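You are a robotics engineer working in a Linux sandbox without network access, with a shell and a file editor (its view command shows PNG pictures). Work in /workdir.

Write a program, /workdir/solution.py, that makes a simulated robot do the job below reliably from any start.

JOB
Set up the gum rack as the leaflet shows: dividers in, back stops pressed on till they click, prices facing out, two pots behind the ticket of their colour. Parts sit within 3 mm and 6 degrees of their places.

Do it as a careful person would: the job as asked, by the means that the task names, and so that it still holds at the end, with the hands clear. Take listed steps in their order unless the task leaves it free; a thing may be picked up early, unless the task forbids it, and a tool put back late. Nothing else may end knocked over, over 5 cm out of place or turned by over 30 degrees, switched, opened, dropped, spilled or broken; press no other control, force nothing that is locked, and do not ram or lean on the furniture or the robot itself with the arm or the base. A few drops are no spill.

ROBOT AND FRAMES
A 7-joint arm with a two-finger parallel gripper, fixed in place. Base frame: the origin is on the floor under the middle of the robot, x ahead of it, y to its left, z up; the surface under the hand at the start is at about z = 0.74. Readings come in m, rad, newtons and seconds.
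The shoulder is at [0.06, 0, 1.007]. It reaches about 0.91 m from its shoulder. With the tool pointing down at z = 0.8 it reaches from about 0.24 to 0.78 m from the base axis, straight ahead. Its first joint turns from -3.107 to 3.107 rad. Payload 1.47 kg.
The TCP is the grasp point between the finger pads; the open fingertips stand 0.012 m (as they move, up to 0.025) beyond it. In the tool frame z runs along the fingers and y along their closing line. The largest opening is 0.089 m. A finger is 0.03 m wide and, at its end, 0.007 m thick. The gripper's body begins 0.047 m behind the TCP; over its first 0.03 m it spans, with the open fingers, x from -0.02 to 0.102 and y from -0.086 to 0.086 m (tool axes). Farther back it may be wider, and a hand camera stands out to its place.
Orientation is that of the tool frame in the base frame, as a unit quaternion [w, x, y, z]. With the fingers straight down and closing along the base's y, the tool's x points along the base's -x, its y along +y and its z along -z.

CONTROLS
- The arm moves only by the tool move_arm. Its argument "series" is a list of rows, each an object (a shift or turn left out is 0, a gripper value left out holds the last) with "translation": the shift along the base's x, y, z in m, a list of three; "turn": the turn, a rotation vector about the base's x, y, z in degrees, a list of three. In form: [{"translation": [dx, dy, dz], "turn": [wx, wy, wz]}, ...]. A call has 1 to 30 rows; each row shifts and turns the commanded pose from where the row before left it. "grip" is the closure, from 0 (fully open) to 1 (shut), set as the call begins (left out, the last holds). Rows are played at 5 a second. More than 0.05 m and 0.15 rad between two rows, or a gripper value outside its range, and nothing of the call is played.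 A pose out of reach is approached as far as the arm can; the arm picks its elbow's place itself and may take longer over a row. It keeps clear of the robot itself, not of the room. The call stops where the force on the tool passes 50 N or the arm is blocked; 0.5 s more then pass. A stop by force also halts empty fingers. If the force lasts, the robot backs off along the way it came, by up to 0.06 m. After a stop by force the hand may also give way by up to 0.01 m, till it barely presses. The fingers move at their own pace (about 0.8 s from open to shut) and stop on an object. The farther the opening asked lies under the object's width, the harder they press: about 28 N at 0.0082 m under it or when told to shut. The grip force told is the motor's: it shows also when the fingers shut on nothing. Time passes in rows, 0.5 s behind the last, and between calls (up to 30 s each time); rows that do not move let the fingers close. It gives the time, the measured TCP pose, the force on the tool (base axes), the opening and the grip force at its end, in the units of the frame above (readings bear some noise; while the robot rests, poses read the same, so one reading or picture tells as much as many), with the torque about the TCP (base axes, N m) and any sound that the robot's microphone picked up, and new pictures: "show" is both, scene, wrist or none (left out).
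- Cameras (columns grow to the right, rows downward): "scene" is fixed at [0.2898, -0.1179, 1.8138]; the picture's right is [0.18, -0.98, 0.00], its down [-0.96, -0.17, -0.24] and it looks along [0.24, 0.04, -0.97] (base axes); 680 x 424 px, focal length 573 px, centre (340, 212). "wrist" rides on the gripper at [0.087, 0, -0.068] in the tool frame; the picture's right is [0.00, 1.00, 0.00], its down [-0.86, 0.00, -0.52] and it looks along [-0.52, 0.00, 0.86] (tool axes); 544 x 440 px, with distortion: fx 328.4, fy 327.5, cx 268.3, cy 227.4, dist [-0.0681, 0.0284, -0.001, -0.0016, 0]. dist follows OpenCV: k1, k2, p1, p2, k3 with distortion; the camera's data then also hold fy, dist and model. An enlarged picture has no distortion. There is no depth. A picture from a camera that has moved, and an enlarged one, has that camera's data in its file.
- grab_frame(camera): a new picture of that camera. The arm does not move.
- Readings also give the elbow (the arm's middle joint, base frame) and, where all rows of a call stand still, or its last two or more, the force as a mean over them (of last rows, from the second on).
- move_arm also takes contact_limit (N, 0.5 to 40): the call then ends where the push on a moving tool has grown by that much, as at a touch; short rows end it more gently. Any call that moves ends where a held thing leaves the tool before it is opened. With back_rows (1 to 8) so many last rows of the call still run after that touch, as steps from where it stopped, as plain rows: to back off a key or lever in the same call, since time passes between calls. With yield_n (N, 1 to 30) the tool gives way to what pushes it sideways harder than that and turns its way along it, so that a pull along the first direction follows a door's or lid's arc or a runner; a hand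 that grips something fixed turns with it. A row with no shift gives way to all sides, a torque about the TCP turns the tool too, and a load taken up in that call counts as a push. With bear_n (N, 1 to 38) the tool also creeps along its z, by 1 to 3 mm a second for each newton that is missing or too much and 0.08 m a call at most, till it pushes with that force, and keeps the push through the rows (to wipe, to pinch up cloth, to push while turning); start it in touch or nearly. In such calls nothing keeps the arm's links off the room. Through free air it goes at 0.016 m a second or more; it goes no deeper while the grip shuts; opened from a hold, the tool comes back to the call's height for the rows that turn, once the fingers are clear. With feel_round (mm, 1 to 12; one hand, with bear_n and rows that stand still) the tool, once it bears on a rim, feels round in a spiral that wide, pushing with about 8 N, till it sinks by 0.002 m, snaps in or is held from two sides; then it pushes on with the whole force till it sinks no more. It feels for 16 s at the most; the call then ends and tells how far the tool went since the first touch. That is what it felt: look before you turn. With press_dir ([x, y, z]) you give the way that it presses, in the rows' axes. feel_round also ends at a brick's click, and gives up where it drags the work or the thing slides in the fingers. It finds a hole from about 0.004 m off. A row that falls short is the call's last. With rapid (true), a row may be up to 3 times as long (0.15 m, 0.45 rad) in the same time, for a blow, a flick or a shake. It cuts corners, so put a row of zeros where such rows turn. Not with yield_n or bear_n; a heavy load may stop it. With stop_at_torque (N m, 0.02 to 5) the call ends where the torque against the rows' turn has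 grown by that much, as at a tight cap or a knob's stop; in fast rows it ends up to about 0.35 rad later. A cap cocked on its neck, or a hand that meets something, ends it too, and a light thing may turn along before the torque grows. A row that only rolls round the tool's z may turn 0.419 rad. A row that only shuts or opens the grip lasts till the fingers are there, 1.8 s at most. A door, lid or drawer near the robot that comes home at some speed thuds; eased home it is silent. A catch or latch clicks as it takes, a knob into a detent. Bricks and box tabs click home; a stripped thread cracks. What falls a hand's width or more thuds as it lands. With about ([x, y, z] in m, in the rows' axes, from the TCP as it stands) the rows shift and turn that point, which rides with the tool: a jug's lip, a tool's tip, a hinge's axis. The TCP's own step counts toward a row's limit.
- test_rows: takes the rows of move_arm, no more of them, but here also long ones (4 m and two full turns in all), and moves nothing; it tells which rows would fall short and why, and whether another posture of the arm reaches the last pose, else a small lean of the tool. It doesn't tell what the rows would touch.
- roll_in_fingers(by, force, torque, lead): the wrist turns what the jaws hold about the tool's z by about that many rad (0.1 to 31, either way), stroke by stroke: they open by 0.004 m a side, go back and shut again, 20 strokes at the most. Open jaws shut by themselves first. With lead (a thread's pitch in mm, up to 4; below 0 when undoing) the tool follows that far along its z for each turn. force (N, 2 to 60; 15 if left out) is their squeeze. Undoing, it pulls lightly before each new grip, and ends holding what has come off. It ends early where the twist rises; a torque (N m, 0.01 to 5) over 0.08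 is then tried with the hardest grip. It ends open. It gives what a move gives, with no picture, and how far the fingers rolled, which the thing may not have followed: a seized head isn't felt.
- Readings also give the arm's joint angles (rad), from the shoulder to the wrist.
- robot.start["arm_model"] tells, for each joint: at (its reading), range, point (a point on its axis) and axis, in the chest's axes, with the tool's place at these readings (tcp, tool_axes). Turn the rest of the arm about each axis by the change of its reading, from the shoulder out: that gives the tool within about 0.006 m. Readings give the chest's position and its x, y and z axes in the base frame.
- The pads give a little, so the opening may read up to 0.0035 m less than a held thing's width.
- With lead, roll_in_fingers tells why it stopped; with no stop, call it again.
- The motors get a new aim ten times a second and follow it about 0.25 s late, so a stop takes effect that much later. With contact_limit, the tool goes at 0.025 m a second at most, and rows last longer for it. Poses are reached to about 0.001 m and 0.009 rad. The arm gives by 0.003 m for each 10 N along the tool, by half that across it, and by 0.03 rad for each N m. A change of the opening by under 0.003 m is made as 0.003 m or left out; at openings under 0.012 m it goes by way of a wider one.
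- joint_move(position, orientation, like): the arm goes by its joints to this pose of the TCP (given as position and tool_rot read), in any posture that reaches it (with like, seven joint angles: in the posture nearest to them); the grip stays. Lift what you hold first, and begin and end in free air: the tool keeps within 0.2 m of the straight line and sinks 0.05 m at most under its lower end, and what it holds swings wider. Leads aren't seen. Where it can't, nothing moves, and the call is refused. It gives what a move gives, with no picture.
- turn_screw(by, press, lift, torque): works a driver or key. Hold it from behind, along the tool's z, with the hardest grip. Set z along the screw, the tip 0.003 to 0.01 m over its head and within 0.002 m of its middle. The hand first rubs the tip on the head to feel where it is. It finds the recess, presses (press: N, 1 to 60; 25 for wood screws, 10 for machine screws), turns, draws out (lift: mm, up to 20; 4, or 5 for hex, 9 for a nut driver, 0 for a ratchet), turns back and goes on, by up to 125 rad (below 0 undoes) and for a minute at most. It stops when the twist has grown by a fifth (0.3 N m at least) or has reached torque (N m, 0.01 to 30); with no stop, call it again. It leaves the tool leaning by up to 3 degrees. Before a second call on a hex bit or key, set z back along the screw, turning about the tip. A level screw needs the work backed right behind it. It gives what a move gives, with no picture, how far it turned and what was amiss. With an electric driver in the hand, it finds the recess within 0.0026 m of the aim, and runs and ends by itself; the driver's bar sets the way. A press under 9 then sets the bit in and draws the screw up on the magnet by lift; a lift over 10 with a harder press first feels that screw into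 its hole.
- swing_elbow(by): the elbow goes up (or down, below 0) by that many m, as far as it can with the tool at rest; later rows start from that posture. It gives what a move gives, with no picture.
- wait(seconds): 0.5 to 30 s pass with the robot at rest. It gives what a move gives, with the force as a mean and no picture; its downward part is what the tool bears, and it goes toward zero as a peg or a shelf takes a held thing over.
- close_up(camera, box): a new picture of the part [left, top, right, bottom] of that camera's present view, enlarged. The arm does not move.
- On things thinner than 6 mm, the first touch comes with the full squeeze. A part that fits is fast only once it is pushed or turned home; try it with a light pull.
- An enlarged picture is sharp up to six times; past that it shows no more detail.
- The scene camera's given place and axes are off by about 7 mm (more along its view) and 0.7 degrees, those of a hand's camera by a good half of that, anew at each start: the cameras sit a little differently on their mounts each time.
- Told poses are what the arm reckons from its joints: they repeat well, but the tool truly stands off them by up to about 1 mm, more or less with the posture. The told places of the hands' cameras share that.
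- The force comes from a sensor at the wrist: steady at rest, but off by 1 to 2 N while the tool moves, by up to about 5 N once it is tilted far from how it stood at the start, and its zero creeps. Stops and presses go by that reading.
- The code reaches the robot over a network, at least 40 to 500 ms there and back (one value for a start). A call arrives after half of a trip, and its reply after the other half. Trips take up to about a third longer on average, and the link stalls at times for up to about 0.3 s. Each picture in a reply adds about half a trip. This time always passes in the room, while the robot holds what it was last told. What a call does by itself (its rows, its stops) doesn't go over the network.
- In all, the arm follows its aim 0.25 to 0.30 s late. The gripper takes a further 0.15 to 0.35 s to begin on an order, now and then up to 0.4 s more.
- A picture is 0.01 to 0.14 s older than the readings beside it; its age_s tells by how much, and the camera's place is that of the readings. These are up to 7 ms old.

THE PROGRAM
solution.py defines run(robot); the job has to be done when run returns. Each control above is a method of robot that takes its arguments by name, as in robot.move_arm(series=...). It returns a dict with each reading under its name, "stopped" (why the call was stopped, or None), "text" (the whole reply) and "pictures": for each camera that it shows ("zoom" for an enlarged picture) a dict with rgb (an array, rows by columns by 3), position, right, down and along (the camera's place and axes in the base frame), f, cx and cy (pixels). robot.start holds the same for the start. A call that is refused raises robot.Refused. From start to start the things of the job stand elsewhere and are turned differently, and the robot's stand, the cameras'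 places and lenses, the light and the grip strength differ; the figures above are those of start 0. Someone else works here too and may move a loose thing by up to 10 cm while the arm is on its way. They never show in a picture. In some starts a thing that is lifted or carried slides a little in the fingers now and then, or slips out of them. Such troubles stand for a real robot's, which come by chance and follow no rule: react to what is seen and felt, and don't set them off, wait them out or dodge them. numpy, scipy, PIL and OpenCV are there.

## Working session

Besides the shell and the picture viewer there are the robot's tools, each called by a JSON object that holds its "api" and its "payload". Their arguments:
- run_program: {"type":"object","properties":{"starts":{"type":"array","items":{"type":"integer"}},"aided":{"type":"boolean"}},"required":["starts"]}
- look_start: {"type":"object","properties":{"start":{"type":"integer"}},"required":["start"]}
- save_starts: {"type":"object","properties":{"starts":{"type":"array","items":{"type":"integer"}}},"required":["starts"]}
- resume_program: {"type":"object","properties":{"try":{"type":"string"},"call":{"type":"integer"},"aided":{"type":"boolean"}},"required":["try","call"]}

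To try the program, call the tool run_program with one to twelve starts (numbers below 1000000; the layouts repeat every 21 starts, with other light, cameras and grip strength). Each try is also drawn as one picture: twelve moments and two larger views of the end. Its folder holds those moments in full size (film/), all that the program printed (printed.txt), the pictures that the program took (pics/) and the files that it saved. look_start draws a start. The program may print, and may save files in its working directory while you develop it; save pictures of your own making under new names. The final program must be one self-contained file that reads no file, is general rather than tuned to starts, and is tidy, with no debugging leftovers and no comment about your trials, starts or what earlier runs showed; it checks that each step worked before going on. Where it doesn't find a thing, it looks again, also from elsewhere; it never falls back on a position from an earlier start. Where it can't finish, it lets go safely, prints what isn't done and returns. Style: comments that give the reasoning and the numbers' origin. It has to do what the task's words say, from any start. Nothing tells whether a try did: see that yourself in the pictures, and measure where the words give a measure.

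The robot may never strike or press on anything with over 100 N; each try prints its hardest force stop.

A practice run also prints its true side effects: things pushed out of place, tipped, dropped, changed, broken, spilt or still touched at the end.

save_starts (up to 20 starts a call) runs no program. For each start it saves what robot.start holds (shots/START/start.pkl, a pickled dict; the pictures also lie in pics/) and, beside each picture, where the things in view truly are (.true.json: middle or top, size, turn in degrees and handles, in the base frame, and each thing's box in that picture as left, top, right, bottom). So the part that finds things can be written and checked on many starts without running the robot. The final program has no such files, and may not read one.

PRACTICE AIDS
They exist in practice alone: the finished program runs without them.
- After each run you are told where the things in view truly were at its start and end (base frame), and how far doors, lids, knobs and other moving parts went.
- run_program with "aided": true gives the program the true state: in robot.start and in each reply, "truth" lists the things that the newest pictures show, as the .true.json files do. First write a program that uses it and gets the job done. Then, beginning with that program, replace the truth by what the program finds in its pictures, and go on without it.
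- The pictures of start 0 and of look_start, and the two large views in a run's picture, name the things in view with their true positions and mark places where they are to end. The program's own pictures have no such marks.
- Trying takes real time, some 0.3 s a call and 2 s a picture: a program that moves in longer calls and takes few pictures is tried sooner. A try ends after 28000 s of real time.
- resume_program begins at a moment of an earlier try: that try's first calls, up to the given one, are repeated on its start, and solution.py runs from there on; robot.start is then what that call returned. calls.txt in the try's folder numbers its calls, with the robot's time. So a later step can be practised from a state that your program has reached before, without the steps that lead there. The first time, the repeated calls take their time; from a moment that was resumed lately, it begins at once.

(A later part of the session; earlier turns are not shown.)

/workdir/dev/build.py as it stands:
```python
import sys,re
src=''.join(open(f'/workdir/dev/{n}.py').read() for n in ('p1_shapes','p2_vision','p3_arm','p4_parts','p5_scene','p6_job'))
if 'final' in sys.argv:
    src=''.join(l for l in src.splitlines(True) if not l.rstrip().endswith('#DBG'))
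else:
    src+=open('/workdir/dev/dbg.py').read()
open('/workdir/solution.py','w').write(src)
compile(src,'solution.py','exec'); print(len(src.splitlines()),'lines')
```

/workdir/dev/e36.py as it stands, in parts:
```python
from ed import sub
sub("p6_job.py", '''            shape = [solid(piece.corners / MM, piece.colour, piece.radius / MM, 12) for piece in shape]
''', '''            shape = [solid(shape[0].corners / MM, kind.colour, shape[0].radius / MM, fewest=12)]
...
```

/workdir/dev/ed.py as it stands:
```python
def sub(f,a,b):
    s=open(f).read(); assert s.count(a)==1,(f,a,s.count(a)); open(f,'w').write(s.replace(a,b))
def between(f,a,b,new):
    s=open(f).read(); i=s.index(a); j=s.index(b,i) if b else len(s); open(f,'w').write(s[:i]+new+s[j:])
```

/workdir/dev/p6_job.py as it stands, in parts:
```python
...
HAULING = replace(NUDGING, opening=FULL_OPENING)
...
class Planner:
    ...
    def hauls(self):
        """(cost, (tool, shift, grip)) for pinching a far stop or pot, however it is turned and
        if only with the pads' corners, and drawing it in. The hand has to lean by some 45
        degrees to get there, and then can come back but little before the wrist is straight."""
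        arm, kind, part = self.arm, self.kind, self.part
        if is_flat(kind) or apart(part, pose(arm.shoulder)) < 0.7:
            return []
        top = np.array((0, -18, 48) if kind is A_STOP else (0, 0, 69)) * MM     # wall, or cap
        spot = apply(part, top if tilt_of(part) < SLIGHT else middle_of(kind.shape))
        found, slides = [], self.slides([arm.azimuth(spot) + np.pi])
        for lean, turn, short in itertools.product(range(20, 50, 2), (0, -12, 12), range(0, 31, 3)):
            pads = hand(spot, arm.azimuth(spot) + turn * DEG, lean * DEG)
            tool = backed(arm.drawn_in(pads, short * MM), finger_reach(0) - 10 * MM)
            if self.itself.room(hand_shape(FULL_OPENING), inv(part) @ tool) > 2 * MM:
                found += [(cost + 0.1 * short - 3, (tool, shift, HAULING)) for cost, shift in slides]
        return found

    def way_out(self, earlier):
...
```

```bash
cd /workdir/dev; python3 - <<'EOF'
from ed import sub
sub('p6_job.py', "                found += [(cost + 0.1 * short - 3, (tool, shift, HAULING)) for cost, shift in slides]\n",
"                found += [(cost + 0.1 * short - 3, (tool, shift, HAULING))\n                          for cost, shift in slides]\n")
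EOF
python3 build.py final; cd ..; python3 -m py_compile solution.py && echo compiled; awk 'length>100' solution.py | wc -l; sed -n 1,330p solution.py
```

```text
2326 lines
compiled
0
"""Sets up the gum rack: dividers, back stops, price tickets, then two rows of pots.

The slots leave only 0.6 mm a side, less than the hand camera's mounting error and the
arm's step. So the program calibrates the camera on the deck and the fingers, and before
each part goes in it measures the part in the fingers and the deck in the same picture.
Parts are found by their colours and then measured by laying their outlines on the edges.

Lengths are metres, except in the shapes, which are millimetres measured in close-ups.
"""
import contextlib
import copy
import functools
import itertools
from dataclasses import dataclass, replace

import cv2
import numpy as np
from numpy.linalg import inv, norm
from scipy.spatial import ConvexHull
from scipy.spatial.transform import Rotation

MM = 1e-3
DEG = np.pi / 180


class Trouble(Exception):
    """A step cannot be finished."""


# ---------------------------------------------------------------- poses (4 x 4 matrices)

def pose(place=(0, 0, 0), axes=np.eye(3)):
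    result = np.eye(4)
    result[:3, :3], result[:3, 3] = axes, place
    return result


def twist(six):
    """The pose given by a shift and a rotation vector."""
    return pose(six[:3], cv2.Rodrigues(np.array(six[3:], float))[0])


def untwist(frame):
    return np.r_[frame[:3, 3], Rotation.from_matrix(frame[:3, :3]).as_rotvec()]


def flat(x, y, z=0.0, yaw=0.0):
    return twist([x, y, z, 0, 0, yaw])


def tipped(x=0, y=0, z=0):
    """A turn given as a rotation vector in degrees."""
    return twist(np.array([0, 0, 0, x, y, z]) * DEG)


def raised(frame, height):
    return flat(0, 0, height) @ frame


def apply(frame, points):
    return np.asarray(points) @ frame[:3, :3].T + frame[:3, 3]


def unit(vectors):
    return vectors / np.maximum(norm(vectors, axis=-1, keepdims=True), 1e-12)


def wrap(angle):
    return (angle + np.pi) % (2 * np.pi) - np.pi


def yaw_of(frame):
    return np.arctan2(frame[1, 0], frame[0, 0])


def tilt_of(frame):
    """The angle between a frame's z and the upright."""
    return np.arccos(np.clip(frame[2, 2], -1, 1))


def apart(one, other):
    """Level distance between two poses."""
    return norm(one[:2, 3] - other[:2, 3])


def hand(place, heading, lean=0.0):
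    """Tool pose, fingers down, camera towards `heading`; `lean` swings the tips that way."""
    return flat(*place, heading) @ twist([0, 0, 0, np.pi, 0, 0]) @ twist([0, 0, 0, 0, lean, 0])


# ---------------------------------------------------------------- shapes

OTHER, TABLE, DARK, WHITE, WOOD, ORANGE, MINT, PEACH, BLUEBERRY, UNSEEN = range(10)
FLAVOURS = {MINT: "mint", PEACH: "peach", BLUEBERRY: "blueberry"}


class Piece:
    """Points along edges, each with the edge's way and the normals of its two faces."""

    def __init__(self, edges, colour=OTHER, corners=None, planes=None, radius=0.0, fewest=3):
        self.colour, self.corners, self.planes, self.radius = colour, corners, planes, radius
        rows = []
        for start, end, left, right in edges:
            count = int(np.clip(norm(end - start) / (1.5 * MM), fewest, 50))
            rows += [(start + (end - start) * (i + 0.5) / count, unit(end - start), left, right)
                     for i in range(count)]
        self.points, self.ways, self.left, self.right = np.array(rows).transpose(1, 0, 2)

    def moved(self, frame):
        new, axes = copy.copy(self), frame[:3, :3].T
        new.points = apply(frame, self.points)
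        new.ways, new.left, new.right = self.ways @ axes, self.left @ axes, self.right @ axes
        if self.corners is not None:
            new.corners, new.planes = apply(frame, self.corners), self.planes @ inv(frame)
        return new

    def hides(self, points, eye, margin):
        """Which of the lines from the points to the eye pass through this piece."""
        if self.planes is None:
            return np.zeros(len(points), bool)
        normals = self.planes[:, :3].T
        rate = (eye - points) @ normals
        cut = (self.radius + margin - points @ normals - self.planes[:, 3]) / (rate + 1e-12)
        enter = np.where(rate < 0, cut, 0).max(axis=1, initial=0)
        return enter < np.where(rate >= 0, cut, 1).min(axis=1, initial=1)


def solid(corners, colour, radius=0.0, fewest=3):
    """The convex body round the corners, grown by `radius` (which rounds its edges). Even a
    short edge gets `fewest` points."""
    corners = np.array(corners, float) * MM
    hull = ConvexHull(corners)
    normals, edges = hull.equations[:, :3], []
    for face, neighbours in enumerate(hull.neighbors):
        for k, other in enumerate(neighbours):
            if other > face and normals[face] @ normals[other] < 0.99999:
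                edges.append((*corners[np.delete(hull.simplices[face], k)],
                              normals[face], normals[other]))
    planes = np.unique(hull.equations.round(7), axis=0)
    return Piece(edges, colour, corners, planes, radius * MM, fewest)


def block(xs, ys, zs, colour, radius=0.0):
    spans = [(min(span) + radius, max(span) - radius) for span in (xs, ys, zs)]
    return solid(list(itertools.product(*spans)), colour, radius)


def turned(profile, colour):
    """A round body from (radius, height) pairs."""
    angles = np.arange(0, 360, 10) * DEG
    return solid([(r * np.cos(a), r * np.sin(a), z) for r, z in profile for a in angles], colour)


def drawn(path, normal=(0, 0, 1)):
    """A line on a face, such as the rim of a slot."""
    path, normal = np.array(path, float) * MM, np.array(normal, float)
    return Piece([(a, b, normal, -normal) for a, b in zip(path, path[1:])])


def rim(x, half, y_from, y_to, z, closed=True):
    path = [(x - half, y_from, z), (x - half, y_to, z), (x + half, y_to, z), (x + half, y_from, z)]
    return drawn(path + path[:1] * closed)


def moved(shape, frame):
    return [piece.moved(frame) for piece in shape]


def bodies(shape):
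    """The pieces that are not mere lines."""
    return [piece for piece in shape if piece.corners is not None]


def corners_of(shape):
    return np.vstack([piece.corners for piece in bodies(shape)])


def middle_of(shape):
    """The middle of the box round a shape."""
    corners = corners_of(shape)
    return (corners.min(axis=0) + corners.max(axis=0)) / 2


def heights(shape, frame):
    """The z of a shape's lowest and of its highest point."""
    spans = [apply(frame, piece.corners)[:, 2] + sign * piece.radius
             for piece in bodies(shape) for sign in (-1, 1)]
    return min(map(np.min, spans)), max(map(np.max, spans))


def gap(shape, points):
    """About how near the points come to the shape; below 0 if one is inside."""
    return min(((piece.planes[:, :3] @ points.T + piece.planes[:, 3:]).max(axis=0).min(initial=1)
                - piece.radius for piece in bodies(shape)), default=1)


def edge_points(shape, spacing):
    """Points along a shape's edges, thinned out to about this spacing."""
    points = np.vstack([piece.points for piece in bodies(shape)])
    return points[np.unique((points / spacing).round(), axis=0, return_index=True)[1]]


class Clutter:
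    """What stands on the table, for telling how much room a move leaves."""

    def __init__(self, pieces):
        self.pieces, self.points = pieces, edge_points(pieces, 3 * MM)
        self.lows = np.array([piece.corners.min(axis=0) for piece in pieces])
        self.highs = np.array([piece.corners.max(axis=0) for piece in pieces])

    def room(self, shape, frame, enough=6 * MM):
        """How far a shape at this pose stays from it all, counted up to `enough`."""
        room = enough
        for piece in bodies(shape):
            corners = apply(frame, piece.corners)
            low, high = corners.min(axis=0) - enough, corners.max(axis=0) + enough
            near = np.flatnonzero(((self.lows < high) & (self.highs > low)).all(axis=1))
            if len(near):
                points = self.points[((self.points > low) & (self.points < high)).all(axis=1)]
                room = min(room, gap([piece], apply(inv(frame), points)),
                           gap([self.pieces[i] for i in near], corners))
        return room


# Every shape has its origin in the middle of its underside. The deck's front is towards -y.
LANES = (-62, 0, 62)
NOTCHES = (-93, -31, 31, 93)
FLOOR, STUD_TOP, RAIL_TOP = 10, 18, 24.1
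SEAT = 11.3                 # the height at which parts come to rest on the deck, by touch
DECK = ([block((-103.9, 103.9), (-96.45, 96.45), (0, FLOOR), DARK),
         block((-103.9, 103.9), (-96.45, -72.7), (FLOOR, RAIL_TOP), DARK),
         block((-103.9, 103.9), (77.6, 96.45), (FLOOR, RAIL_TOP), DARK)]
        + [block((x - 3.95, x + 3.95), (46.6, 64.45), (FLOOR, STUD_TOP), WHITE) for x in LANES]
        + [rim(x, 23.7, -90.1, -84.95, RAIL_TOP) for x in LANES]
        + [rim(x, 2.6, *ys, RAIL_TOP, closed=False)
           for x in NOTCHES for ys in ((-72.7, -81.3), (77.6, 86.25))])

# Flat parts lie along x, and the fingers close on them along y.
DIVIDER = [solid([(side * x, y, z) for side in (-1, 1) for y in (-1.7, 1.7)
                  for x, z in [(82.65, 0.3)] + [(71.15 + 11.5 * np.cos(a), 32.2 + 11.5 * np.sin(a))
                                                for a in np.linspace(0, np.pi / 2, 5)]],
                 WHITE, 0.3)]
BACK_STOP = ([block((-22, 22), (-20.5, -15.55), (0, 62), ORANGE, 1.5),
              block((-21.9, 21.9), (-15.55, 20.4), (0, 11), ORANGE, 0.3),
              rim(0, 4.6, -7, 12, 11)]
             + [solid([(side * x, y, z) for x in (17.7, 20.5)
                       for y, z in ((-15.55, 11), (14.2, 11), (-15.55, 35.7))], ORANGE)
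                for side in (-1, 1)])
TICKETS = {colour: [block((-23, 23), (-2, 2), (0, 48), colour, 0.8)]   # price towards -y
           for colour in (*FLAVOURS, OTHER)}
POTS = {colour: [turned([(23.5, 0), (25.2, 2), (25.2, 10)], WHITE),
                 turned([(25.35, 10), (25.35, 49)], colour),
                 turned([(25.2, 49), (25.2, 52.3), (23, 55.8), (17.3, 64)], WHITE),
                 turned([(17.3, 64), (17.3, 79.4), (16.3, 80.4)], colour)] for colour in FLAVOURS}

LABEL_HALF, LABEL_FOOT, LABEL_TOP = 20, 17, 45                         # a ticket's price label

# The wooden stands in which dividers and tickets come, and their slots (12 mm deep).
DIVIDER_STAND = [block((-92.2, 92.2), (-67.2, 67.2), (0, 22.4), WOOD, 0.5)]
DIVIDER_SLOTS = [flat(0, y * MM, 10 * MM) for y in (-51, -17, 17, 51)]
TICKET_STAND = [block((-35, 35), (-70, 70), (0, 22.3), WOOD, 0.5)]
TICKET_SLOTS = [flat(0, y * MM, 10 * MM) for y in (-48, 0, 48)]

# The leaflet: an A3 card that leans back by 30 degrees, origin in the middle of its foot.
# All under and behind it counts as solid.
LEAFLET_LEAN = 30 * DEG
LEAFLET = [solid([(x, y, z) for x in (-210, 210)
                  for y, z in ((0, 0), (150, 260), (300, 260), (300, 0))], WHITE)]


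def finger_reach(opening):
    """How far the tips stand beyond the TCP: the linkage swings them along an arc."""
    return 24.2 * MM - 2.6 * (opening - 18 * MM) ** 2


def finger_shape(opening):
    """Fingers, their thicker roots and the knuckles, in the tool frame, a little too large."""
    gap, tip = opening / 2 / MM, finger_reach(opening) / MM
    return [block((-depth, depth), (side * inner, side * outer), (tip - back, tip - front), DARK)
            for side in (-1, 1)
            for depth, inner, outer, front, back in ((16, gap, gap + 6.5, 0, 45),
                                                     (14, gap, gap + 12, 16, 45),
                                                     (21, gap - 3, gap + 22, 35, 75))]


# The tip and the outer edge of each shut finger, on the side that faces the camera.
SHUT_FINGERS = [drawn([(15, side * y, z) for y, z in path], (1, 0, 0))
                for side in (-1, 1) for path in (((1.5, 23.4), (5.6, 23.4)), ((6, 22.4), (6, 9)))]
# The gripper's body, its camera and the arm's last link, as the robot's description bounds them.
HAND_BODY = [block((-25, 25), (-86, 86), (-77, -47), DARK),
             block((0, 105), (-35, 35), (-125, -47), DARK),
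             solid([(50 * np.cos(a), 50 * np.sin(a), z)
                    for a in np.arange(0, 360, 30) * DEG for z in (-77, -300)], DARK)]


# ---------------------------------------------------------------- pictures

# Pictures are scaled until the blue table top has this colour, which undoes light and cast.
TABLE_COLOUR = np.array([100.0, 130.0, 160.0])
# Label: ranges of hue (degrees), saturation and value after that scaling. Later ones win.
COLOURS = {TABLE: ((195, 225), (0.24, 0.53), (0.2, 2)),
           WHITE: ((0, 360), (0, 0.2), (0.45, 2)),
           DARK: ((0, 360), (0, 0.26), (0, 0.43)),
           WOOD: ((24, 50), (0.18, 0.56), (0.15, 2)),
           ORANGE: ((5, 29), (0.48, 1), (0.15, 2)),
           MINT: ((90, 176), (0.33, 1), (0.12, 2)),
           PEACH: ((312, 359), (0.27, 1), (0.2, 2)),
           BLUEBERRY: ((208, 240), (0.53, 1), (0.2, 2))}


def table_gain(rgb):
    """The factors that give the table its set colour; None if too little of it shows."""
    hue, saturation, _ = cv2.split(cv2.cvtColor(rgb.astype(np.float32), cv2.COLOR_RGB2HSV))
    table = (hue > 185) & (hue < 235) & (saturation > 0.22) & (saturation < 0.55)
    if table.mean() < 0.08:
        return None
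    pixels = rgb[table]
    lit = pixels[pixels[:, 2] >= np.percentile(pixels[:, 2], 30)]
    return TABLE_COLOUR / np.median(lit, axis=0)


class View:
    """A picture of the hand camera, with the tool's pose and opening when it was taken."""

    def __init__(self, picture, tool, opening, mount, gain, load=()):
        self.tool, self.opening, self.camera = tool, opening, tool @ mount
        self.focal = np.array([picture["f"], picture.get("fy") or picture["f"]])
        self.middle = np.array([picture["cx"], picture["cy"]]) - 0.5    # told from a pixel's corner
        self.lens = picture.get("dist")
        rgb = picture["rgb"].astype(np.float32)
```

```bash
cd /workdir; mkdir -p dev/old/v039; cp dev/p[1-6]_*.py dev/dbg.py solution.py dev/old/v039/; md5sum solution.py; cat dev/final_check.py | head -50
```

```text
b49c598146cd7920e6703e93299eaeb1  solution.py
"""Sets up the gum rack: dividers, back stops, price tickets, then two rows of pots.

The slots leave only 0.6 mm a side, less than the hand camera's mounting error and the
arm's step. So the program calibrates the camera on the deck and the fingers, and before
each part goes in it measures the part in the fingers and the deck in the same picture.
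Parts are found by their colours and then measured by laying their outlines on the edges.

Lengths are metres, except in the shapes, which are millimetres measured in close-ups.
"""
import contextlib
import copy
import functools
import itertools
from dataclasses import dataclass, replace

import cv2
import numpy as np
from numpy.linalg import inv, norm
from scipy.spatial import ConvexHull
from scipy.spatial.transform import Rotation

MM = 1e-3
DEG = np.pi / 180


class Trouble(Exception):
    """A step cannot be finished."""


# ---------------------------------------------------------------- poses (4 x 4 matrices)

def pose(place=(0, 0, 0), axes=np.eye(3)):
    result = np.eye(4)
    result[:3, :3], result[:3, 3] = axes, place
    return result


def twist(six):
    """The pose given by a shift and a rotation vector."""
    return pose(six[:3], cv2.Rodrigues(np.array(six[3:], float))[0])


def untwist(frame):
    return np.r_[frame[:3, 3], Rotation.from_matrix(frame[:3, :3]).as_rotvec()]


def flat(x, y, z=0.0, yaw=0.0):
    return twist([x, y, z, 0, 0, yaw])
```

{"api": "run_program", "payload": {"starts": [252,253,254,255,256,257,258,259,260,261], "aided": false}}

```text
start 252: the program ran to its end; ended at 1114 s after 600 calls; force stops 0; side effects: none; picture: runs/039_start252/film.png
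truly, at the start (base frame, m): lane deck middle [0.49, -0.055, 0.752], turned -19.0 degrees; lane divider middle [0.587, 0.215, 0.772], turned -92.0 degrees; lane divider middle [0.586, 0.181, 0.772], turned -92.0 degrees; lane divider middle [0.585, 0.147, 0.772], turned -92.0 degrees; lane divider middle [0.584, 0.113, 0.772], turned -92.0 degrees; mint price ticket middle [0.606, 0.306, 0.774], turned -89.0 degrees; mint gum pot middle [0.728, -0.412, 0.78], turned -10.0 degrees; mint gum pot middle [0.51, -0.244, 0.78], turned -36.0 degrees; peach price ticket middle [0.654, 0.307, 0.774], turned -89.0 degrees; peach gum pot middle [0.626, -0.261, 0.78], turned 33.0 degrees; peach gum pot middle [0.439, -0.328, 0.78], turned -16.0 degrees; blueberry price ticket middle [0.558, 0.304, 0.774], turned -89.0 degrees; blueberry gum pot middle [0.555, -0.418, 0.78], turned 72.0 degrees; blueberry gum pot middle [0.521, -0.328, 0.78], turned 21.0 degrees; back stop middle [0.393, 0.305, 0.771], turned -84.0 degrees; back stop middle [0.758, 0.281, 0.771], turned -111.0 degrees
truly, at the end (base frame, m): lane deck middle [0.489, -0.056, 0.752], turned -19.0 degrees; lane divider middle [0.578, -0.083, 0.773], turned -19.0 degrees; lane divider middle [0.52, -0.063, 0.773], turned -19.0 degrees; lane divider middle [0.46, -0.042, 0.773], turned -19.0 degrees; lane divider middle [0.403, -0.023, 0.773], turned -19.0 degrees; mint price ticket middle [0.402, -0.118, 0.775], turned -19.0 degrees; mint gum pot middle [0.417, -0.079, 0.792], turned 97.0 degrees; mint gum pot middle [0.433, -0.029, 0.792], turned -114.0 degrees; peach price ticket middle [0.461, -0.137, 0.775], turned -19.0 degrees; peach gum pot middle [0.475, -0.099, 0.792], turned -46.0 degrees; peach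 gum pot middle [0.491, -0.05, 0.792], turned -69.0 degrees; blueberry price ticket middle [0.52, -0.157, 0.775], turned -19.0 degrees; blueberry gum pot middle [0.533, -0.119, 0.792], turned 8.0 degrees; blueberry gum pot middle [0.55, -0.07, 0.792], turned -58.0 degrees; back stop middle [0.448, 0.015, 0.782], turned -19.0 degrees; back stop middle [0.565, -0.026, 0.782], turned -19.0 degrees
The rack is set up.

start 253: the program ran to its end; ended at 950 s after 593 calls; force stops 0; side effects: none; picture: runs/039_start253/film.png
truly, at the start (base frame, m): lane deck middle [0.462, -0.078, 0.752], turned -18.0 degrees; lane divider middle [0.553, 0.2, 0.772], turned -77.0 degrees; lane divider middle [0.561, 0.167, 0.772], turned -77.0 degrees; lane divider middle [0.568, 0.134, 0.772], turned -77.0 degrees; lane divider middle [0.576, 0.101, 0.772], turned -77.0 degrees; mint price ticket middle [0.567, 0.296, 0.774], turned -86.0 degrees; mint gum pot middle [0.719, -0.38, 0.78], turned 14.0 degrees; mint gum pot middle [0.64, -0.215, 0.78], turned -16.0 degrees; peach price ticket middle [0.615, 0.3, 0.774], turned -86.0 degrees; peach gum pot middle [0.621, -0.296, 0.78], turned 25.0 degrees; peach gum pot middle [0.579, -0.462, 0.78], turned 1.0 degrees; blueberry price ticket middle [0.519, 0.293, 0.774], turned -86.0 degrees; blueberry gum pot middle [0.605, -0.38, 0.78], turned 50.0 degrees; blueberry gum pot middle [0.434, -0.326, 0.78], turned 4.0 degrees; back stop middle [0.38, 0.246, 0.771], turned -77.0 degrees; back stop middle [0.762, 0.392, 0.771], turned -78.0 degrees
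truly, at the end (base frame, m): lane deck middle [0.461, -0.078, 0.752], turned -18.0 degrees; lane divider middle [0.551, -0.105, 0.773], turned -18.0 degrees; lane divider middle [0.492, -0.086, 0.773], turned -18.0 degrees; lane divider middle [0.373, -0.046, 0.773], turned -18.0 degrees; lane divider middle [0.433, -0.066, 0.773], turned 162.0 degrees; mint price ticket middle [0.375, -0.142, 0.775], turned -18.0 degrees; mint gum pot middle [0.389, -0.102, 0.792], turned -63.0 degrees; mint gum pot middle [0.405, -0.054, 0.792], turned -109.0 degrees; peach price ticket middle [0.434, -0.161, 0.775], turned -18.0 degrees; peach gum pot middle [0.464, -0.073, 0.792], turned -53.0 degrees; peach gum pot middle [0.448, -0.122, 0.792], turned -62.0 degrees; blueberry price ticket middle [0.494, -0.181, 0.775], turned -18.0 degrees; blueberry gum pot middle [0.506, -0.14, 0.792], turned 151.0 degrees; blueberry gum pot middle [0.523, -0.093, 0.792], turned -60.0 degrees; back stop middle [0.419, -0.009, 0.782], turned -18.0 degrees; back stop middle [0.537, -0.047, 0.782], turned -18.0 degrees
The rack is set up.

start 254: the program ran to its end; ended at 996 s after 554 calls; force stops 0; side effects: none; picture: runs/039_start254/film.png
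truly, at the start (base frame, m): lane deck middle [0.259, -0.311, 0.752], turned -137.0 degrees; lane divider middle [0.631, -0.306, 0.772], turned -160.0 degrees; lane divider middle [0.599, -0.318, 0.772], turned -160.0 degrees; lane divider middle [0.567, -0.33, 0.772], turned -160.0 degrees; lane divider middle [0.535, -0.341, 0.772], turned -160.0 degrees; mint price ticket middle [0.61, -0.116, 0.774], turned -129.0 degrees; mint gum pot middle [0.173, -0.771, 0.78], turned -28.0 degrees; mint gum pot middle [0.308, -0.528, 0.78], turned -82.0 degrees; peach price ticket middle [0.647, -0.146, 0.774], turned -129.0 degrees; peach gum pot middle [0.362, -0.615, 0.78], turned -16.0 degrees; peach gum pot middle [0.054, -0.547, 0.78], turned -49.0 degrees; blueberry price ticket middle [0.572, -0.086, 0.774], turned -129.0 degrees; blueberry gum pot middle [0.223, -0.656, 0.78], turned 16.0 degrees; blueberry gum pot middle [0.146, -0.475, 0.78], turned 8.0 degrees; back stop middle [0.675, -0.016, 0.771], turned -129.0 degrees; back stop middle [0.786, -0.212, 0.771], turned -163.0 degrees
truly, at the end (base frame, m): lane deck middle [0.259, -0.31, 0.752], turned -137.0 degrees; lane divider middle [0.192, -0.376, 0.773], turned -137.0 degrees; lane divider middle [0.238, -0.333, 0.773], turned -137.0 degrees; lane divider middle [0.283, -0.291, 0.773], turned -137.0 degrees; lane divider middle [0.329, -0.249, 0.773], turned -137.0 degrees; mint price ticket middle [0.245, -0.204, 0.775], turned -137.0 degrees; mint gum pot middle [0.274, -0.234, 0.792], turned 0.0 degrees; mint gum pot middle [0.308, -0.272, 0.792], turned -71.0 degrees; peach price ticket middle [0.198, -0.245, 0.775], turned -137.0 degrees; peach gum pot middle [0.228, -0.277, 0.792],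 turned -3.0 degrees; peach gum pot middle [0.263, -0.314, 0.792], turned -6.0 degrees; blueberry price ticket middle [0.153, -0.289, 0.775], turned -137.0 degrees; blueberry gum pot middle [0.183, -0.32, 0.792], turned 46.0 degrees; blueberry gum pot middle [0.218, -0.356, 0.792], turned 36.0 degrees; back stop middle [0.249, -0.391, 0.782], turned -138.0 degrees; back stop middle [0.295, -0.349, 0.782], turned -137.0 degrees
The rack is set up.

start 255: the program ran to its end; ended at 1174 s after 574 calls; force stops 0; side effects: none; picture: runs/039_start255/film.png
truly, at the start (base frame, m): lane deck middle [0.536, 0.022, 0.752], turned 171.0 degrees; lane divider middle [0.611, 0.273, 0.772], turned -87.0 degrees; lane divider middle [0.613, 0.239, 0.772], turned -87.0 degrees; lane divider middle [0.615, 0.205, 0.772], turned -87.0 degrees; lane divider middle [0.616, 0.171, 0.772], turned -87.0 degrees; mint price ticket middle [0.637, 0.374, 0.774], turned -94.0 degrees; mint gum pot middle [0.641, -0.403, 0.78], turned -22.0 degrees; mint gum pot middle [0.482, -0.14, 0.78], turned -34.0 degrees; peach price ticket middle [0.685, 0.371, 0.774], turned -94.0 degrees; peach gum pot middle [0.682, -0.184, 0.78], turned 2.0 degrees; peach gum pot middle [0.411, -0.269, 0.78], turned -33.0 degrees; blueberry price ticket middle [0.589, 0.377, 0.774], turned -94.0 degrees; blueberry gum pot middle [0.674, -0.305, 0.78], turned 53.0 degrees; blueberry gum pot middle [0.576, -0.224, 0.78], turned 32.0 degrees; back stop middle [0.496, 0.528, 0.771], turned -98.0 degrees; back stop middle [0.705, 0.492, 0.771], turned -103.0 degrees
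truly, at the end (base frame, m): lane deck middle [0.536, 0.022, 0.752], turned 171.0 degrees; lane divider middle [0.444, 0.034, 0.773], turned 171.0 degrees; lane divider middle [0.506, 0.025, 0.773], turned 171.0 degrees; lane divider middle [0.566, 0.016, 0.773], turned 171.0 degrees; lane divider middle [0.628, 0.007, 0.773], turned 171.0 degrees; mint price ticket middle [0.611, 0.099, 0.775], turned 172.0 degrees; mint gum pot middle [0.605, 0.058, 0.792], turned -89.0 degrees; mint gum pot middle [0.597, 0.007, 0.792], turned 63.0 degrees; peach price ticket middle [0.55, 0.109, 0.775], turned 172.0 degrees; peach gum pot middle [0.536, 0.016, 0.792], turned 97.0 degrees; peach gum pot middle [0.544, 0.068, 0.792], turned 73.0 degrees; blueberry price ticket middle [0.488, 0.118, 0.775], turned 172.0 degrees; blueberry gum pot middle [0.482, 0.077, 0.792], turned -15.0 degrees; blueberry gum pot middle [0.475, 0.027, 0.792], turned 145.0 degrees; back stop middle [0.59, -0.039, 0.782], turned 172.0 degrees; back stop middle [0.467, -0.021, 0.782], turned 171.0 degrees
The rack is set up.

start 256: the program ran to its end; ended at 867 s after 549 calls; force stops 0; side effects: none; picture: runs/039_start256/film.png
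truly, at the start (base frame, m): lane deck middle [0.528, -0.065, 0.752], turned 98.0 degrees; lane divider middle [0.583, 0.202, 0.772], turned -86.0 degrees; lane divider middle [0.585, 0.169, 0.772], turned -86.0 degrees; lane divider middle [0.588, 0.135, 0.772], turned -86.0 degrees; lane divider middle [0.591, 0.101, 0.772], turned -86.0 degrees; mint price ticket middle [0.529, 0.291, 0.774], turned -101.0 degrees; mint gum pot middle [0.527, -0.533, 0.78], turned -81.0 degrees; mint gum pot middle [0.472, -0.242, 0.78], turned -2.0 degrees; peach price ticket middle [0.577, 0.281, 0.774], turned -101.0 degrees; peach gum pot middle [0.694, -0.234, 0.78], turned -4.0 degrees; peach gum pot middle [0.554, -0.457, 0.78], turned 5.0 degrees; blueberry price ticket middle [0.482, 0.3, 0.774], turned -101.0 degrees; blueberry gum pot middle [0.613, -0.38, 0.78], turned 75.0 degrees; blueberry gum pot middle [0.529, -0.348, 0.78], turned 20.0 degrees; back stop middle [0.388, 0.36, 0.771], turned -110.0 degrees; back stop middle [0.65, 0.406, 0.771], turned -76.0 degrees
truly, at the end (base frame, m): lane deck middle [0.528, -0.065, 0.752], turned 98.0 degrees; lane divider middle [0.513, 0.027, 0.773], turned -82.0 degrees; lane divider middle [0.522, -0.034, 0.773], turned -83.0 degrees; lane divider middle [0.53, -0.096, 0.773], turned -82.0 degrees; lane divider middle [0.537, -0.157, 0.773], turned -82.0 degrees; mint price ticket middle [0.624, -0.114, 0.775], turned 98.0 degrees; mint gum pot middle [0.583, -0.121, 0.792], turned -28.0 degrees; mint gum pot middle [0.531, -0.126, 0.792], turned 35.0 degrees; peach price ticket middle [0.614, -0.053, 0.775], turned 98.0 degrees; peach gum pot middle [0.574, -0.058, 0.792], turned 18.0 degrees; peach gum pot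 middle [0.523, -0.066, 0.792], turned 57.0 degrees; blueberry price ticket middle [0.607, 0.008, 0.775], turned 98.0 degrees; blueberry gum pot middle [0.566, 0.003, 0.792], turned 113.0 degrees; blueberry gum pot middle [0.515, -0.003, 0.792], turned 56.0 degrees; back stop middle [0.484, -0.133, 0.782], turned 97.0 degrees; back stop middle [0.467, -0.01, 0.782], turned 98.0 degrees
The rack is set up.

start 257: the program ran to its end; ended at 1063 s after 568 calls; force stops 0; side effects: none; picture: runs/039_start257/film.png
truly, at the start (base frame, m): lane deck middle [0.532, -0.104, 0.752], turned -1.0 degrees; lane divider middle [0.641, 0.166, 0.772], turned -89.0 degrees; lane divider middle [0.642, 0.132, 0.772], turned -89.0 degrees; lane divider middle [0.642, 0.098, 0.772], turned -89.0 degrees; lane divider middle [0.642, 0.064, 0.772], turned -89.0 degrees; mint price ticket middle [0.503, 0.283, 0.774], turned -87.0 degrees; mint gum pot middle [0.665, -0.468, 0.78], turned -8.0 degrees; mint gum pot middle [0.45, -0.265, 0.78], turned -14.0 degrees; peach price ticket middle [0.551, 0.285, 0.774], turned -87.0 degrees; peach gum pot middle [0.699, -0.199, 0.78], turned 25.0 degrees; peach gum pot middle [0.408, -0.449, 0.78], turned -158.0 degrees; blueberry price ticket middle [0.456, 0.28, 0.774], turned -87.0 degrees; blueberry gum pot middle [0.615, -0.36, 0.78], turned 51.0 degrees; blueberry gum pot middle [0.558, -0.273, 0.78], turned -129.0 degrees; back stop middle [0.466, 0.389, 0.771], turned -63.0 degrees; back stop middle [0.744, 0.258, 0.771], turned -125.0 degrees
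truly, at the end (base frame, m): lane deck middle [0.531, -0.103, 0.752], turned 0.0 degrees; lane divider middle [0.624, -0.102, 0.773], turned -1.0 degrees; lane divider middle [0.562, -0.101, 0.773], turned -1.0 degrees; lane divider middle [0.5, -0.101, 0.773], turned 0.0 degrees; lane divider middle [0.438, -0.1, 0.773], turned 0.0 degrees; mint price ticket middle [0.468, -0.19, 0.775], turned -1.0 degrees; mint gum pot middle [0.468, -0.149, 0.792], turned -53.0 degrees; mint gum pot middle [0.469, -0.096, 0.792], turned 104.0 degrees; peach price ticket middle [0.531, -0.191, 0.775], turned 0.0 degrees; peach gum pot middle [0.53, -0.149, 0.792], turned -51.0 degrees; peach gum pot middle [0.531, -0.098, 0.792], turned 156.0 degrees; blueberry price ticket middle [0.592, -0.193, 0.775], turned 0.0 degrees; blueberry gum pot middle [0.593, -0.15, 0.792], turned -11.0 degrees; blueberry gum pot middle [0.593, -0.098, 0.792], turned 170.0 degrees; back stop middle [0.593, -0.051, 0.782], turned 0.0 degrees; back stop middle [0.531, -0.05, 0.782], turned 0.0 degrees
The rack is set up.

start 258: the program ran to its end; ended at 971 s after 583 calls; force stops 0; side effects: none; picture: runs/039_start258/film.png
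truly, at the start (base frame, m): lane deck middle [0.623, -0.056, 0.752], turned 165.0 degrees; lane divider middle [0.557, 0.213, 0.772], turned -87.0 degrees; lane divider middle [0.56, 0.179, 0.772], turned -87.0 degrees; lane divider middle [0.562, 0.145, 0.772], turned -87.0 degrees; lane divider middle [0.564, 0.111, 0.772], turned -87.0 degrees; mint price ticket middle [0.583, 0.298, 0.774], turned -84.0 degrees; mint gum pot middle [0.73, -0.41, 0.78], turned -2.0 degrees; mint gum pot middle [0.442, -0.151, 0.78], turned 1.0 degrees; peach price ticket middle [0.631, 0.303, 0.774], turned -84.0 degrees; peach gum pot middle [0.669, -0.268, 0.78], turned 30.0 degrees; peach gum pot middle [0.49, -0.425, 0.78], turned -31.0 degrees; blueberry price ticket middle [0.535, 0.293, 0.774], turned -84.0 degrees; blueberry gum pot middle [0.556, -0.253, 0.78], turned 17.0 degrees; blueberry gum pot middle [0.48, -0.333, 0.78], turned 2.0 degrees; back stop middle [0.398, 0.272, 0.771], turned -117.0 degrees; back stop middle [0.774, 0.384, 0.771], turned -83.0 degrees
truly, at the end (base frame, m): lane deck middle [0.622, -0.056, 0.752], turned 165.0 degrees; lane divider middle [0.532, -0.034, 0.773], turned 165.0 degrees; lane divider middle [0.592, -0.05, 0.773], turned 165.0 degrees; lane divider middle [0.652, -0.066, 0.773], turned 165.0 degrees; lane divider middle [0.711, -0.082, 0.773], turned 165.0 degrees; mint price ticket middle [0.705, 0.013, 0.775], turned 165.0 degrees; mint gum pot middle [0.693, -0.028, 0.792], turned -79.0 degrees; mint gum pot middle [0.681, -0.078, 0.792], turned 92.0 degrees; peach price ticket middle [0.644, 0.029, 0.775], turned 165.0 degrees; peach gum pot middle [0.633, -0.011, 0.792], turned 136.0 degrees; peach gum pot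 middle [0.621, -0.061, 0.792], turned 88.0 degrees; blueberry price ticket middle [0.585, 0.045, 0.775], turned 165.0 degrees; blueberry gum pot middle [0.561, -0.044, 0.792], turned 122.0 degrees; blueberry gum pot middle [0.574, 0.005, 0.792], turned 123.0 degrees; back stop middle [0.668, -0.123, 0.782], turned 165.0 degrees; back stop middle [0.549, -0.091, 0.782], turned 165.0 degrees
The rack is set up.

start 259: the program ran to its end; ended at 1129 s after 573 calls; force stops 0; side effects: none; picture: runs/039_start259/film.png
truly, at the start (base frame, m): lane deck middle [0.499, -0.119, 0.752], turned -25.0 degrees; lane divider middle [0.609, 0.158, 0.772], turned -90.0 degrees; lane divider middle [0.61, 0.124, 0.772], turned -90.0 degrees; lane divider middle [0.61, 0.09, 0.772], turned -90.0 degrees; lane divider middle [0.61, 0.056, 0.772], turned -90.0 degrees; mint price ticket middle [0.561, 0.238, 0.774], turned -79.0 degrees; mint gum pot middle [0.634, -0.55, 0.78], turned 1.0 degrees; mint gum pot middle [0.519, -0.302, 0.78], turned -54.0 degrees; peach price ticket middle [0.608, 0.247, 0.774], turned -79.0 degrees; peach gum pot middle [0.611, -0.305, 0.78], turned 26.0 degrees; peach gum pot middle [0.392, -0.37, 0.78], turned -14.0 degrees; blueberry price ticket middle [0.514, 0.229, 0.774], turned -79.0 degrees; blueberry gum pot middle [0.622, -0.466, 0.78], turned 59.0 degrees; blueberry gum pot middle [0.49, -0.423, 0.78], turned 39.0 degrees; back stop middle [0.383, 0.295, 0.771], turned -82.0 degrees; back stop middle [0.722, 0.292, 0.771], turned -95.0 degrees
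truly, at the end (base frame, m): lane deck middle [0.498, -0.119, 0.752], turned -25.0 degrees; lane divider middle [0.584, -0.156, 0.773], turned -25.0 degrees; lane divider middle [0.528, -0.13, 0.773], turned -25.0 degrees; lane divider middle [0.472, -0.104, 0.773], turned -25.0 degrees; lane divider middle [0.415, -0.077, 0.773], turned -25.0 degrees; mint price ticket middle [0.406, -0.173, 0.775], turned -25.0 degrees; mint gum pot middle [0.423, -0.136, 0.792], turned -67.0 degrees; mint gum pot middle [0.445, -0.088, 0.792], turned -139.0 degrees; peach price ticket middle [0.462, -0.197, 0.775], turned -25.0 degrees; peach gum pot middle [0.48, -0.162, 0.792], turned -60.0 degrees; peach gum pot middle [0.501, -0.114, 0.792], turned 49.0 degrees; blueberry price ticket middle [0.519, -0.224, 0.775], turned -25.0 degrees; blueberry gum pot middle [0.535, -0.188, 0.792], turned -11.0 degrees; blueberry gum pot middle [0.557, -0.141, 0.792], turned -32.0 degrees; back stop middle [0.465, -0.045, 0.782], turned -25.0 degrees; back stop middle [0.577, -0.097, 0.782], turned -25.0 degrees
The rack is set up.

start 260: the program ran to its end; ended at 969 s after 543 calls; force stops 0; side effects: none; picture: runs/039_start260/film.png
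truly, at the start (base frame, m): lane deck middle [0.432, -0.054, 0.752], turned -168.0 degrees; lane divider middle [0.52, 0.21, 0.772], turned -84.0 degrees; lane divider middle [0.523, 0.176, 0.772], turned -84.0 degrees; lane divider middle [0.527, 0.142, 0.772], turned -84.0 degrees; lane divider middle [0.53, 0.109, 0.772], turned -84.0 degrees; mint price ticket middle [0.634, 0.303, 0.774], turned -89.0 degrees; mint gum pot middle [0.696, -0.416, 0.78], turned 14.0 degrees; mint gum pot middle [0.429, -0.247, 0.78], turned 95.0 degrees; peach price ticket middle [0.682, 0.304, 0.774], turned -89.0 degrees; peach gum pot middle [0.601, -0.295, 0.78], turned 13.0 degrees; peach gum pot middle [0.418, -0.365, 0.78], turned -82.0 degrees; blueberry price ticket middle [0.586, 0.302, 0.774], turned -89.0 degrees; blueberry gum pot middle [0.614, -0.401, 0.78], turned 33.0 degrees; blueberry gum pot middle [0.508, -0.365, 0.78], turned -156.0 degrees; back stop middle [0.489, 0.344, 0.771], turned -77.0 degrees; back stop middle [0.677, 0.398, 0.771], turned -68.0 degrees
truly, at the end (base frame, m): lane deck middle [0.432, -0.054, 0.752], turned -168.0 degrees; lane divider middle [0.341, -0.075, 0.773], turned -168.0 degrees; lane divider middle [0.403, -0.063, 0.773], turned -168.0 degrees; lane divider middle [0.463, -0.049, 0.773], turned -168.0 degrees; lane divider middle [0.524, -0.036, 0.773], turned -168.0 degrees; mint price ticket middle [0.474, 0.045, 0.775], turned -168.0 degrees; mint gum pot middle [0.484, 0.005, 0.792], turned 147.0 degrees; mint gum pot middle [0.495, -0.047, 0.792], turned 49.0 degrees; peach price ticket middle [0.413, 0.032, 0.775], turned -168.0 degrees; peach gum pot middle [0.423, -0.009, 0.792], turned 145.0 degrees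; peach gum pot middle [0.434, -0.059, 0.792], turned 68.0 degrees; blueberry price ticket middle [0.353, 0.019, 0.775], turned -168.0 degrees; blueberry gum pot middle [0.361, -0.022, 0.792], turned 165.0 degrees; blueberry gum pot middle [0.372, -0.072, 0.792], turned -9.0 degrees; back stop middle [0.504, -0.092, 0.782], turned -168.0 degrees; back stop middle [0.383, -0.118, 0.782], turned -168.0 degrees
The rack is set up.

start 261: the program ran to its end; ended at 917 s after 577 calls; force stops 0; side effects: none; picture: runs/039_start261/film.png
truly, at the start (base frame, m): lane deck middle [0.636, 0.057, 0.752], turned 4.0 degrees; lane divider middle [0.446, 0.321, 0.772], turned -79.0 degrees; lane divider middle [0.453, 0.288, 0.772], turned -79.0 degrees; lane divider middle [0.459, 0.255, 0.772], turned -79.0 degrees; lane divider middle [0.466, 0.221, 0.772], turned -79.0 degrees; mint price ticket middle [0.655, 0.303, 0.774], turned -85.0 degrees; mint gum pot middle [0.623, -0.34, 0.78], turned -21.0 degrees; mint gum pot middle [0.41, -0.078, 0.78], turned -152.0 degrees; peach price ticket middle [0.703, 0.308, 0.774], turned -85.0 degrees; peach gum pot middle [0.683, -0.115, 0.78], turned 16.0 degrees; peach gum pot middle [0.511, -0.319, 0.78], turned -11.0 degrees; blueberry price ticket middle [0.607, 0.299, 0.774], turned -85.0 degrees; blueberry gum pot middle [0.733, -0.238, 0.78], turned 50.0 degrees; blueberry gum pot middle [0.533, -0.229, 0.78], turned 13.0 degrees; back stop middle [0.633, 0.431, 0.771], turned -125.0 degrees; back stop middle [0.736, 0.417, 0.771], turned -128.0 degrees
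truly, at the end (base frame, m): lane deck middle [0.636, 0.057, 0.752], turned 5.0 degrees; lane divider middle [0.729, 0.068, 0.773], turned 5.0 degrees; lane divider middle [0.667, 0.063, 0.773], turned 5.0 degrees; lane divider middle [0.605, 0.058, 0.773], turned 5.0 degrees; lane divider middle [0.543, 0.052, 0.773], turned 5.0 degrees; mint price ticket middle [0.582, -0.035, 0.775], turned 4.0 degrees; mint gum pot middle [0.578, 0.007, 0.792], turned 103.0 degrees; mint gum pot middle [0.573, 0.059, 0.792], turned -41.0 degrees; peach price ticket middle [0.644, -0.031, 0.775], turned 5.0 degrees; peach gum pot middle [0.639, 0.011, 0.792], turned 123.0 degrees; peach gum pot middle [0.635, 0.063, 0.792], turned -66.0 degrees; blueberry price ticket middle [0.705, -0.025, 0.775], turned 4.0 degrees; blueberry gum pot middle [0.701, 0.017, 0.792], turned -21.0 degrees; blueberry gum pot middle [0.697, 0.068, 0.792], turned -42.0 degrees; back stop middle [0.632, 0.11, 0.782], turned 5.0 degrees; back stop middle [0.694, 0.115, 0.782], turned 5.0 degrees
The rack is set up.
```

```bash
cd /workdir; ls runs/039_start252 | head; cat runs/039_start252/printed.txt; ls runs/039_start252/film | head -20; ls runs/039_start252/pics | head -4; ls runs/039_start252/pics | wc -l; cat dev/picsat.py; head -c 600 runs/039_start252/calls.txt
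```

```text
calls.txt
film
film.png
pics
printed.txt
solution.py
The rack is set up.
00_0s.png
01_39s.png
02_84s.png
03_122s.png
04_171s.png
05_265s.png
06_369s.png
07_572s.png
08_669s.png
09_789s.png
10_974s.png
11_1114s.png
000_scene.json
000_scene.png
000_wrist.json
000_wrist.png
324
import glob,json,re,sys
def pics(run):
    calls=[l.split() for l in open(run+'/calls.txt') if 'grab_frame' in l or 'close_up' in l]
    ps=sorted(glob.glob(run+'/pics/*.png'),key=lambda p:int(re.findall(r'(\d+)_[a-z]+\.png',p)[0]))[2:]
    return [(int(c[0]),float(c[1]),p) for c,p in zip(calls,ps)]
if __name__=='__main__':
    run,t0,t1=sys.argv[1],float(sys.argv[2]),float(sys.argv[3])
    print(' '.join(p for c,t,p in pics(run) if t0<=t<=t1 and 'zoom' not in p))
1 3.8 s joint_move
2 5.8 s move_arm
3 6.9 s move_arm
4 7.1 s close_up
5 9.6 s move_arm
6 12.2 s move_arm
7 12.4 s grab_frame
8 18.5 s move_arm
9 18.8 s grab_frame
10 24.8 s move_arm
11 26.1 s joint_move
12 26.3 s grab_frame
13 30.8 s move_arm
14 31.0 s grab_frame
15 34.2 s move_arm
16 34.5 s close_up
17 38.6 s move_arm
18 38.8 s close_up
19 45.5 s move_arm
20 45.7 s close_up
21 49.3 s move_arm
22 50.6 s joint_move
23 50.8 s grab_frame
24 53.0 s move_arm
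25 54.8 s move_arm
26 57.0 s move_arm
27 57.2 s grab_frame
28 58.5 s move_arm
29 61.2 s move_arm
30 62.6 s move_arm
31 64.3 s move_arm
32 67.9
```

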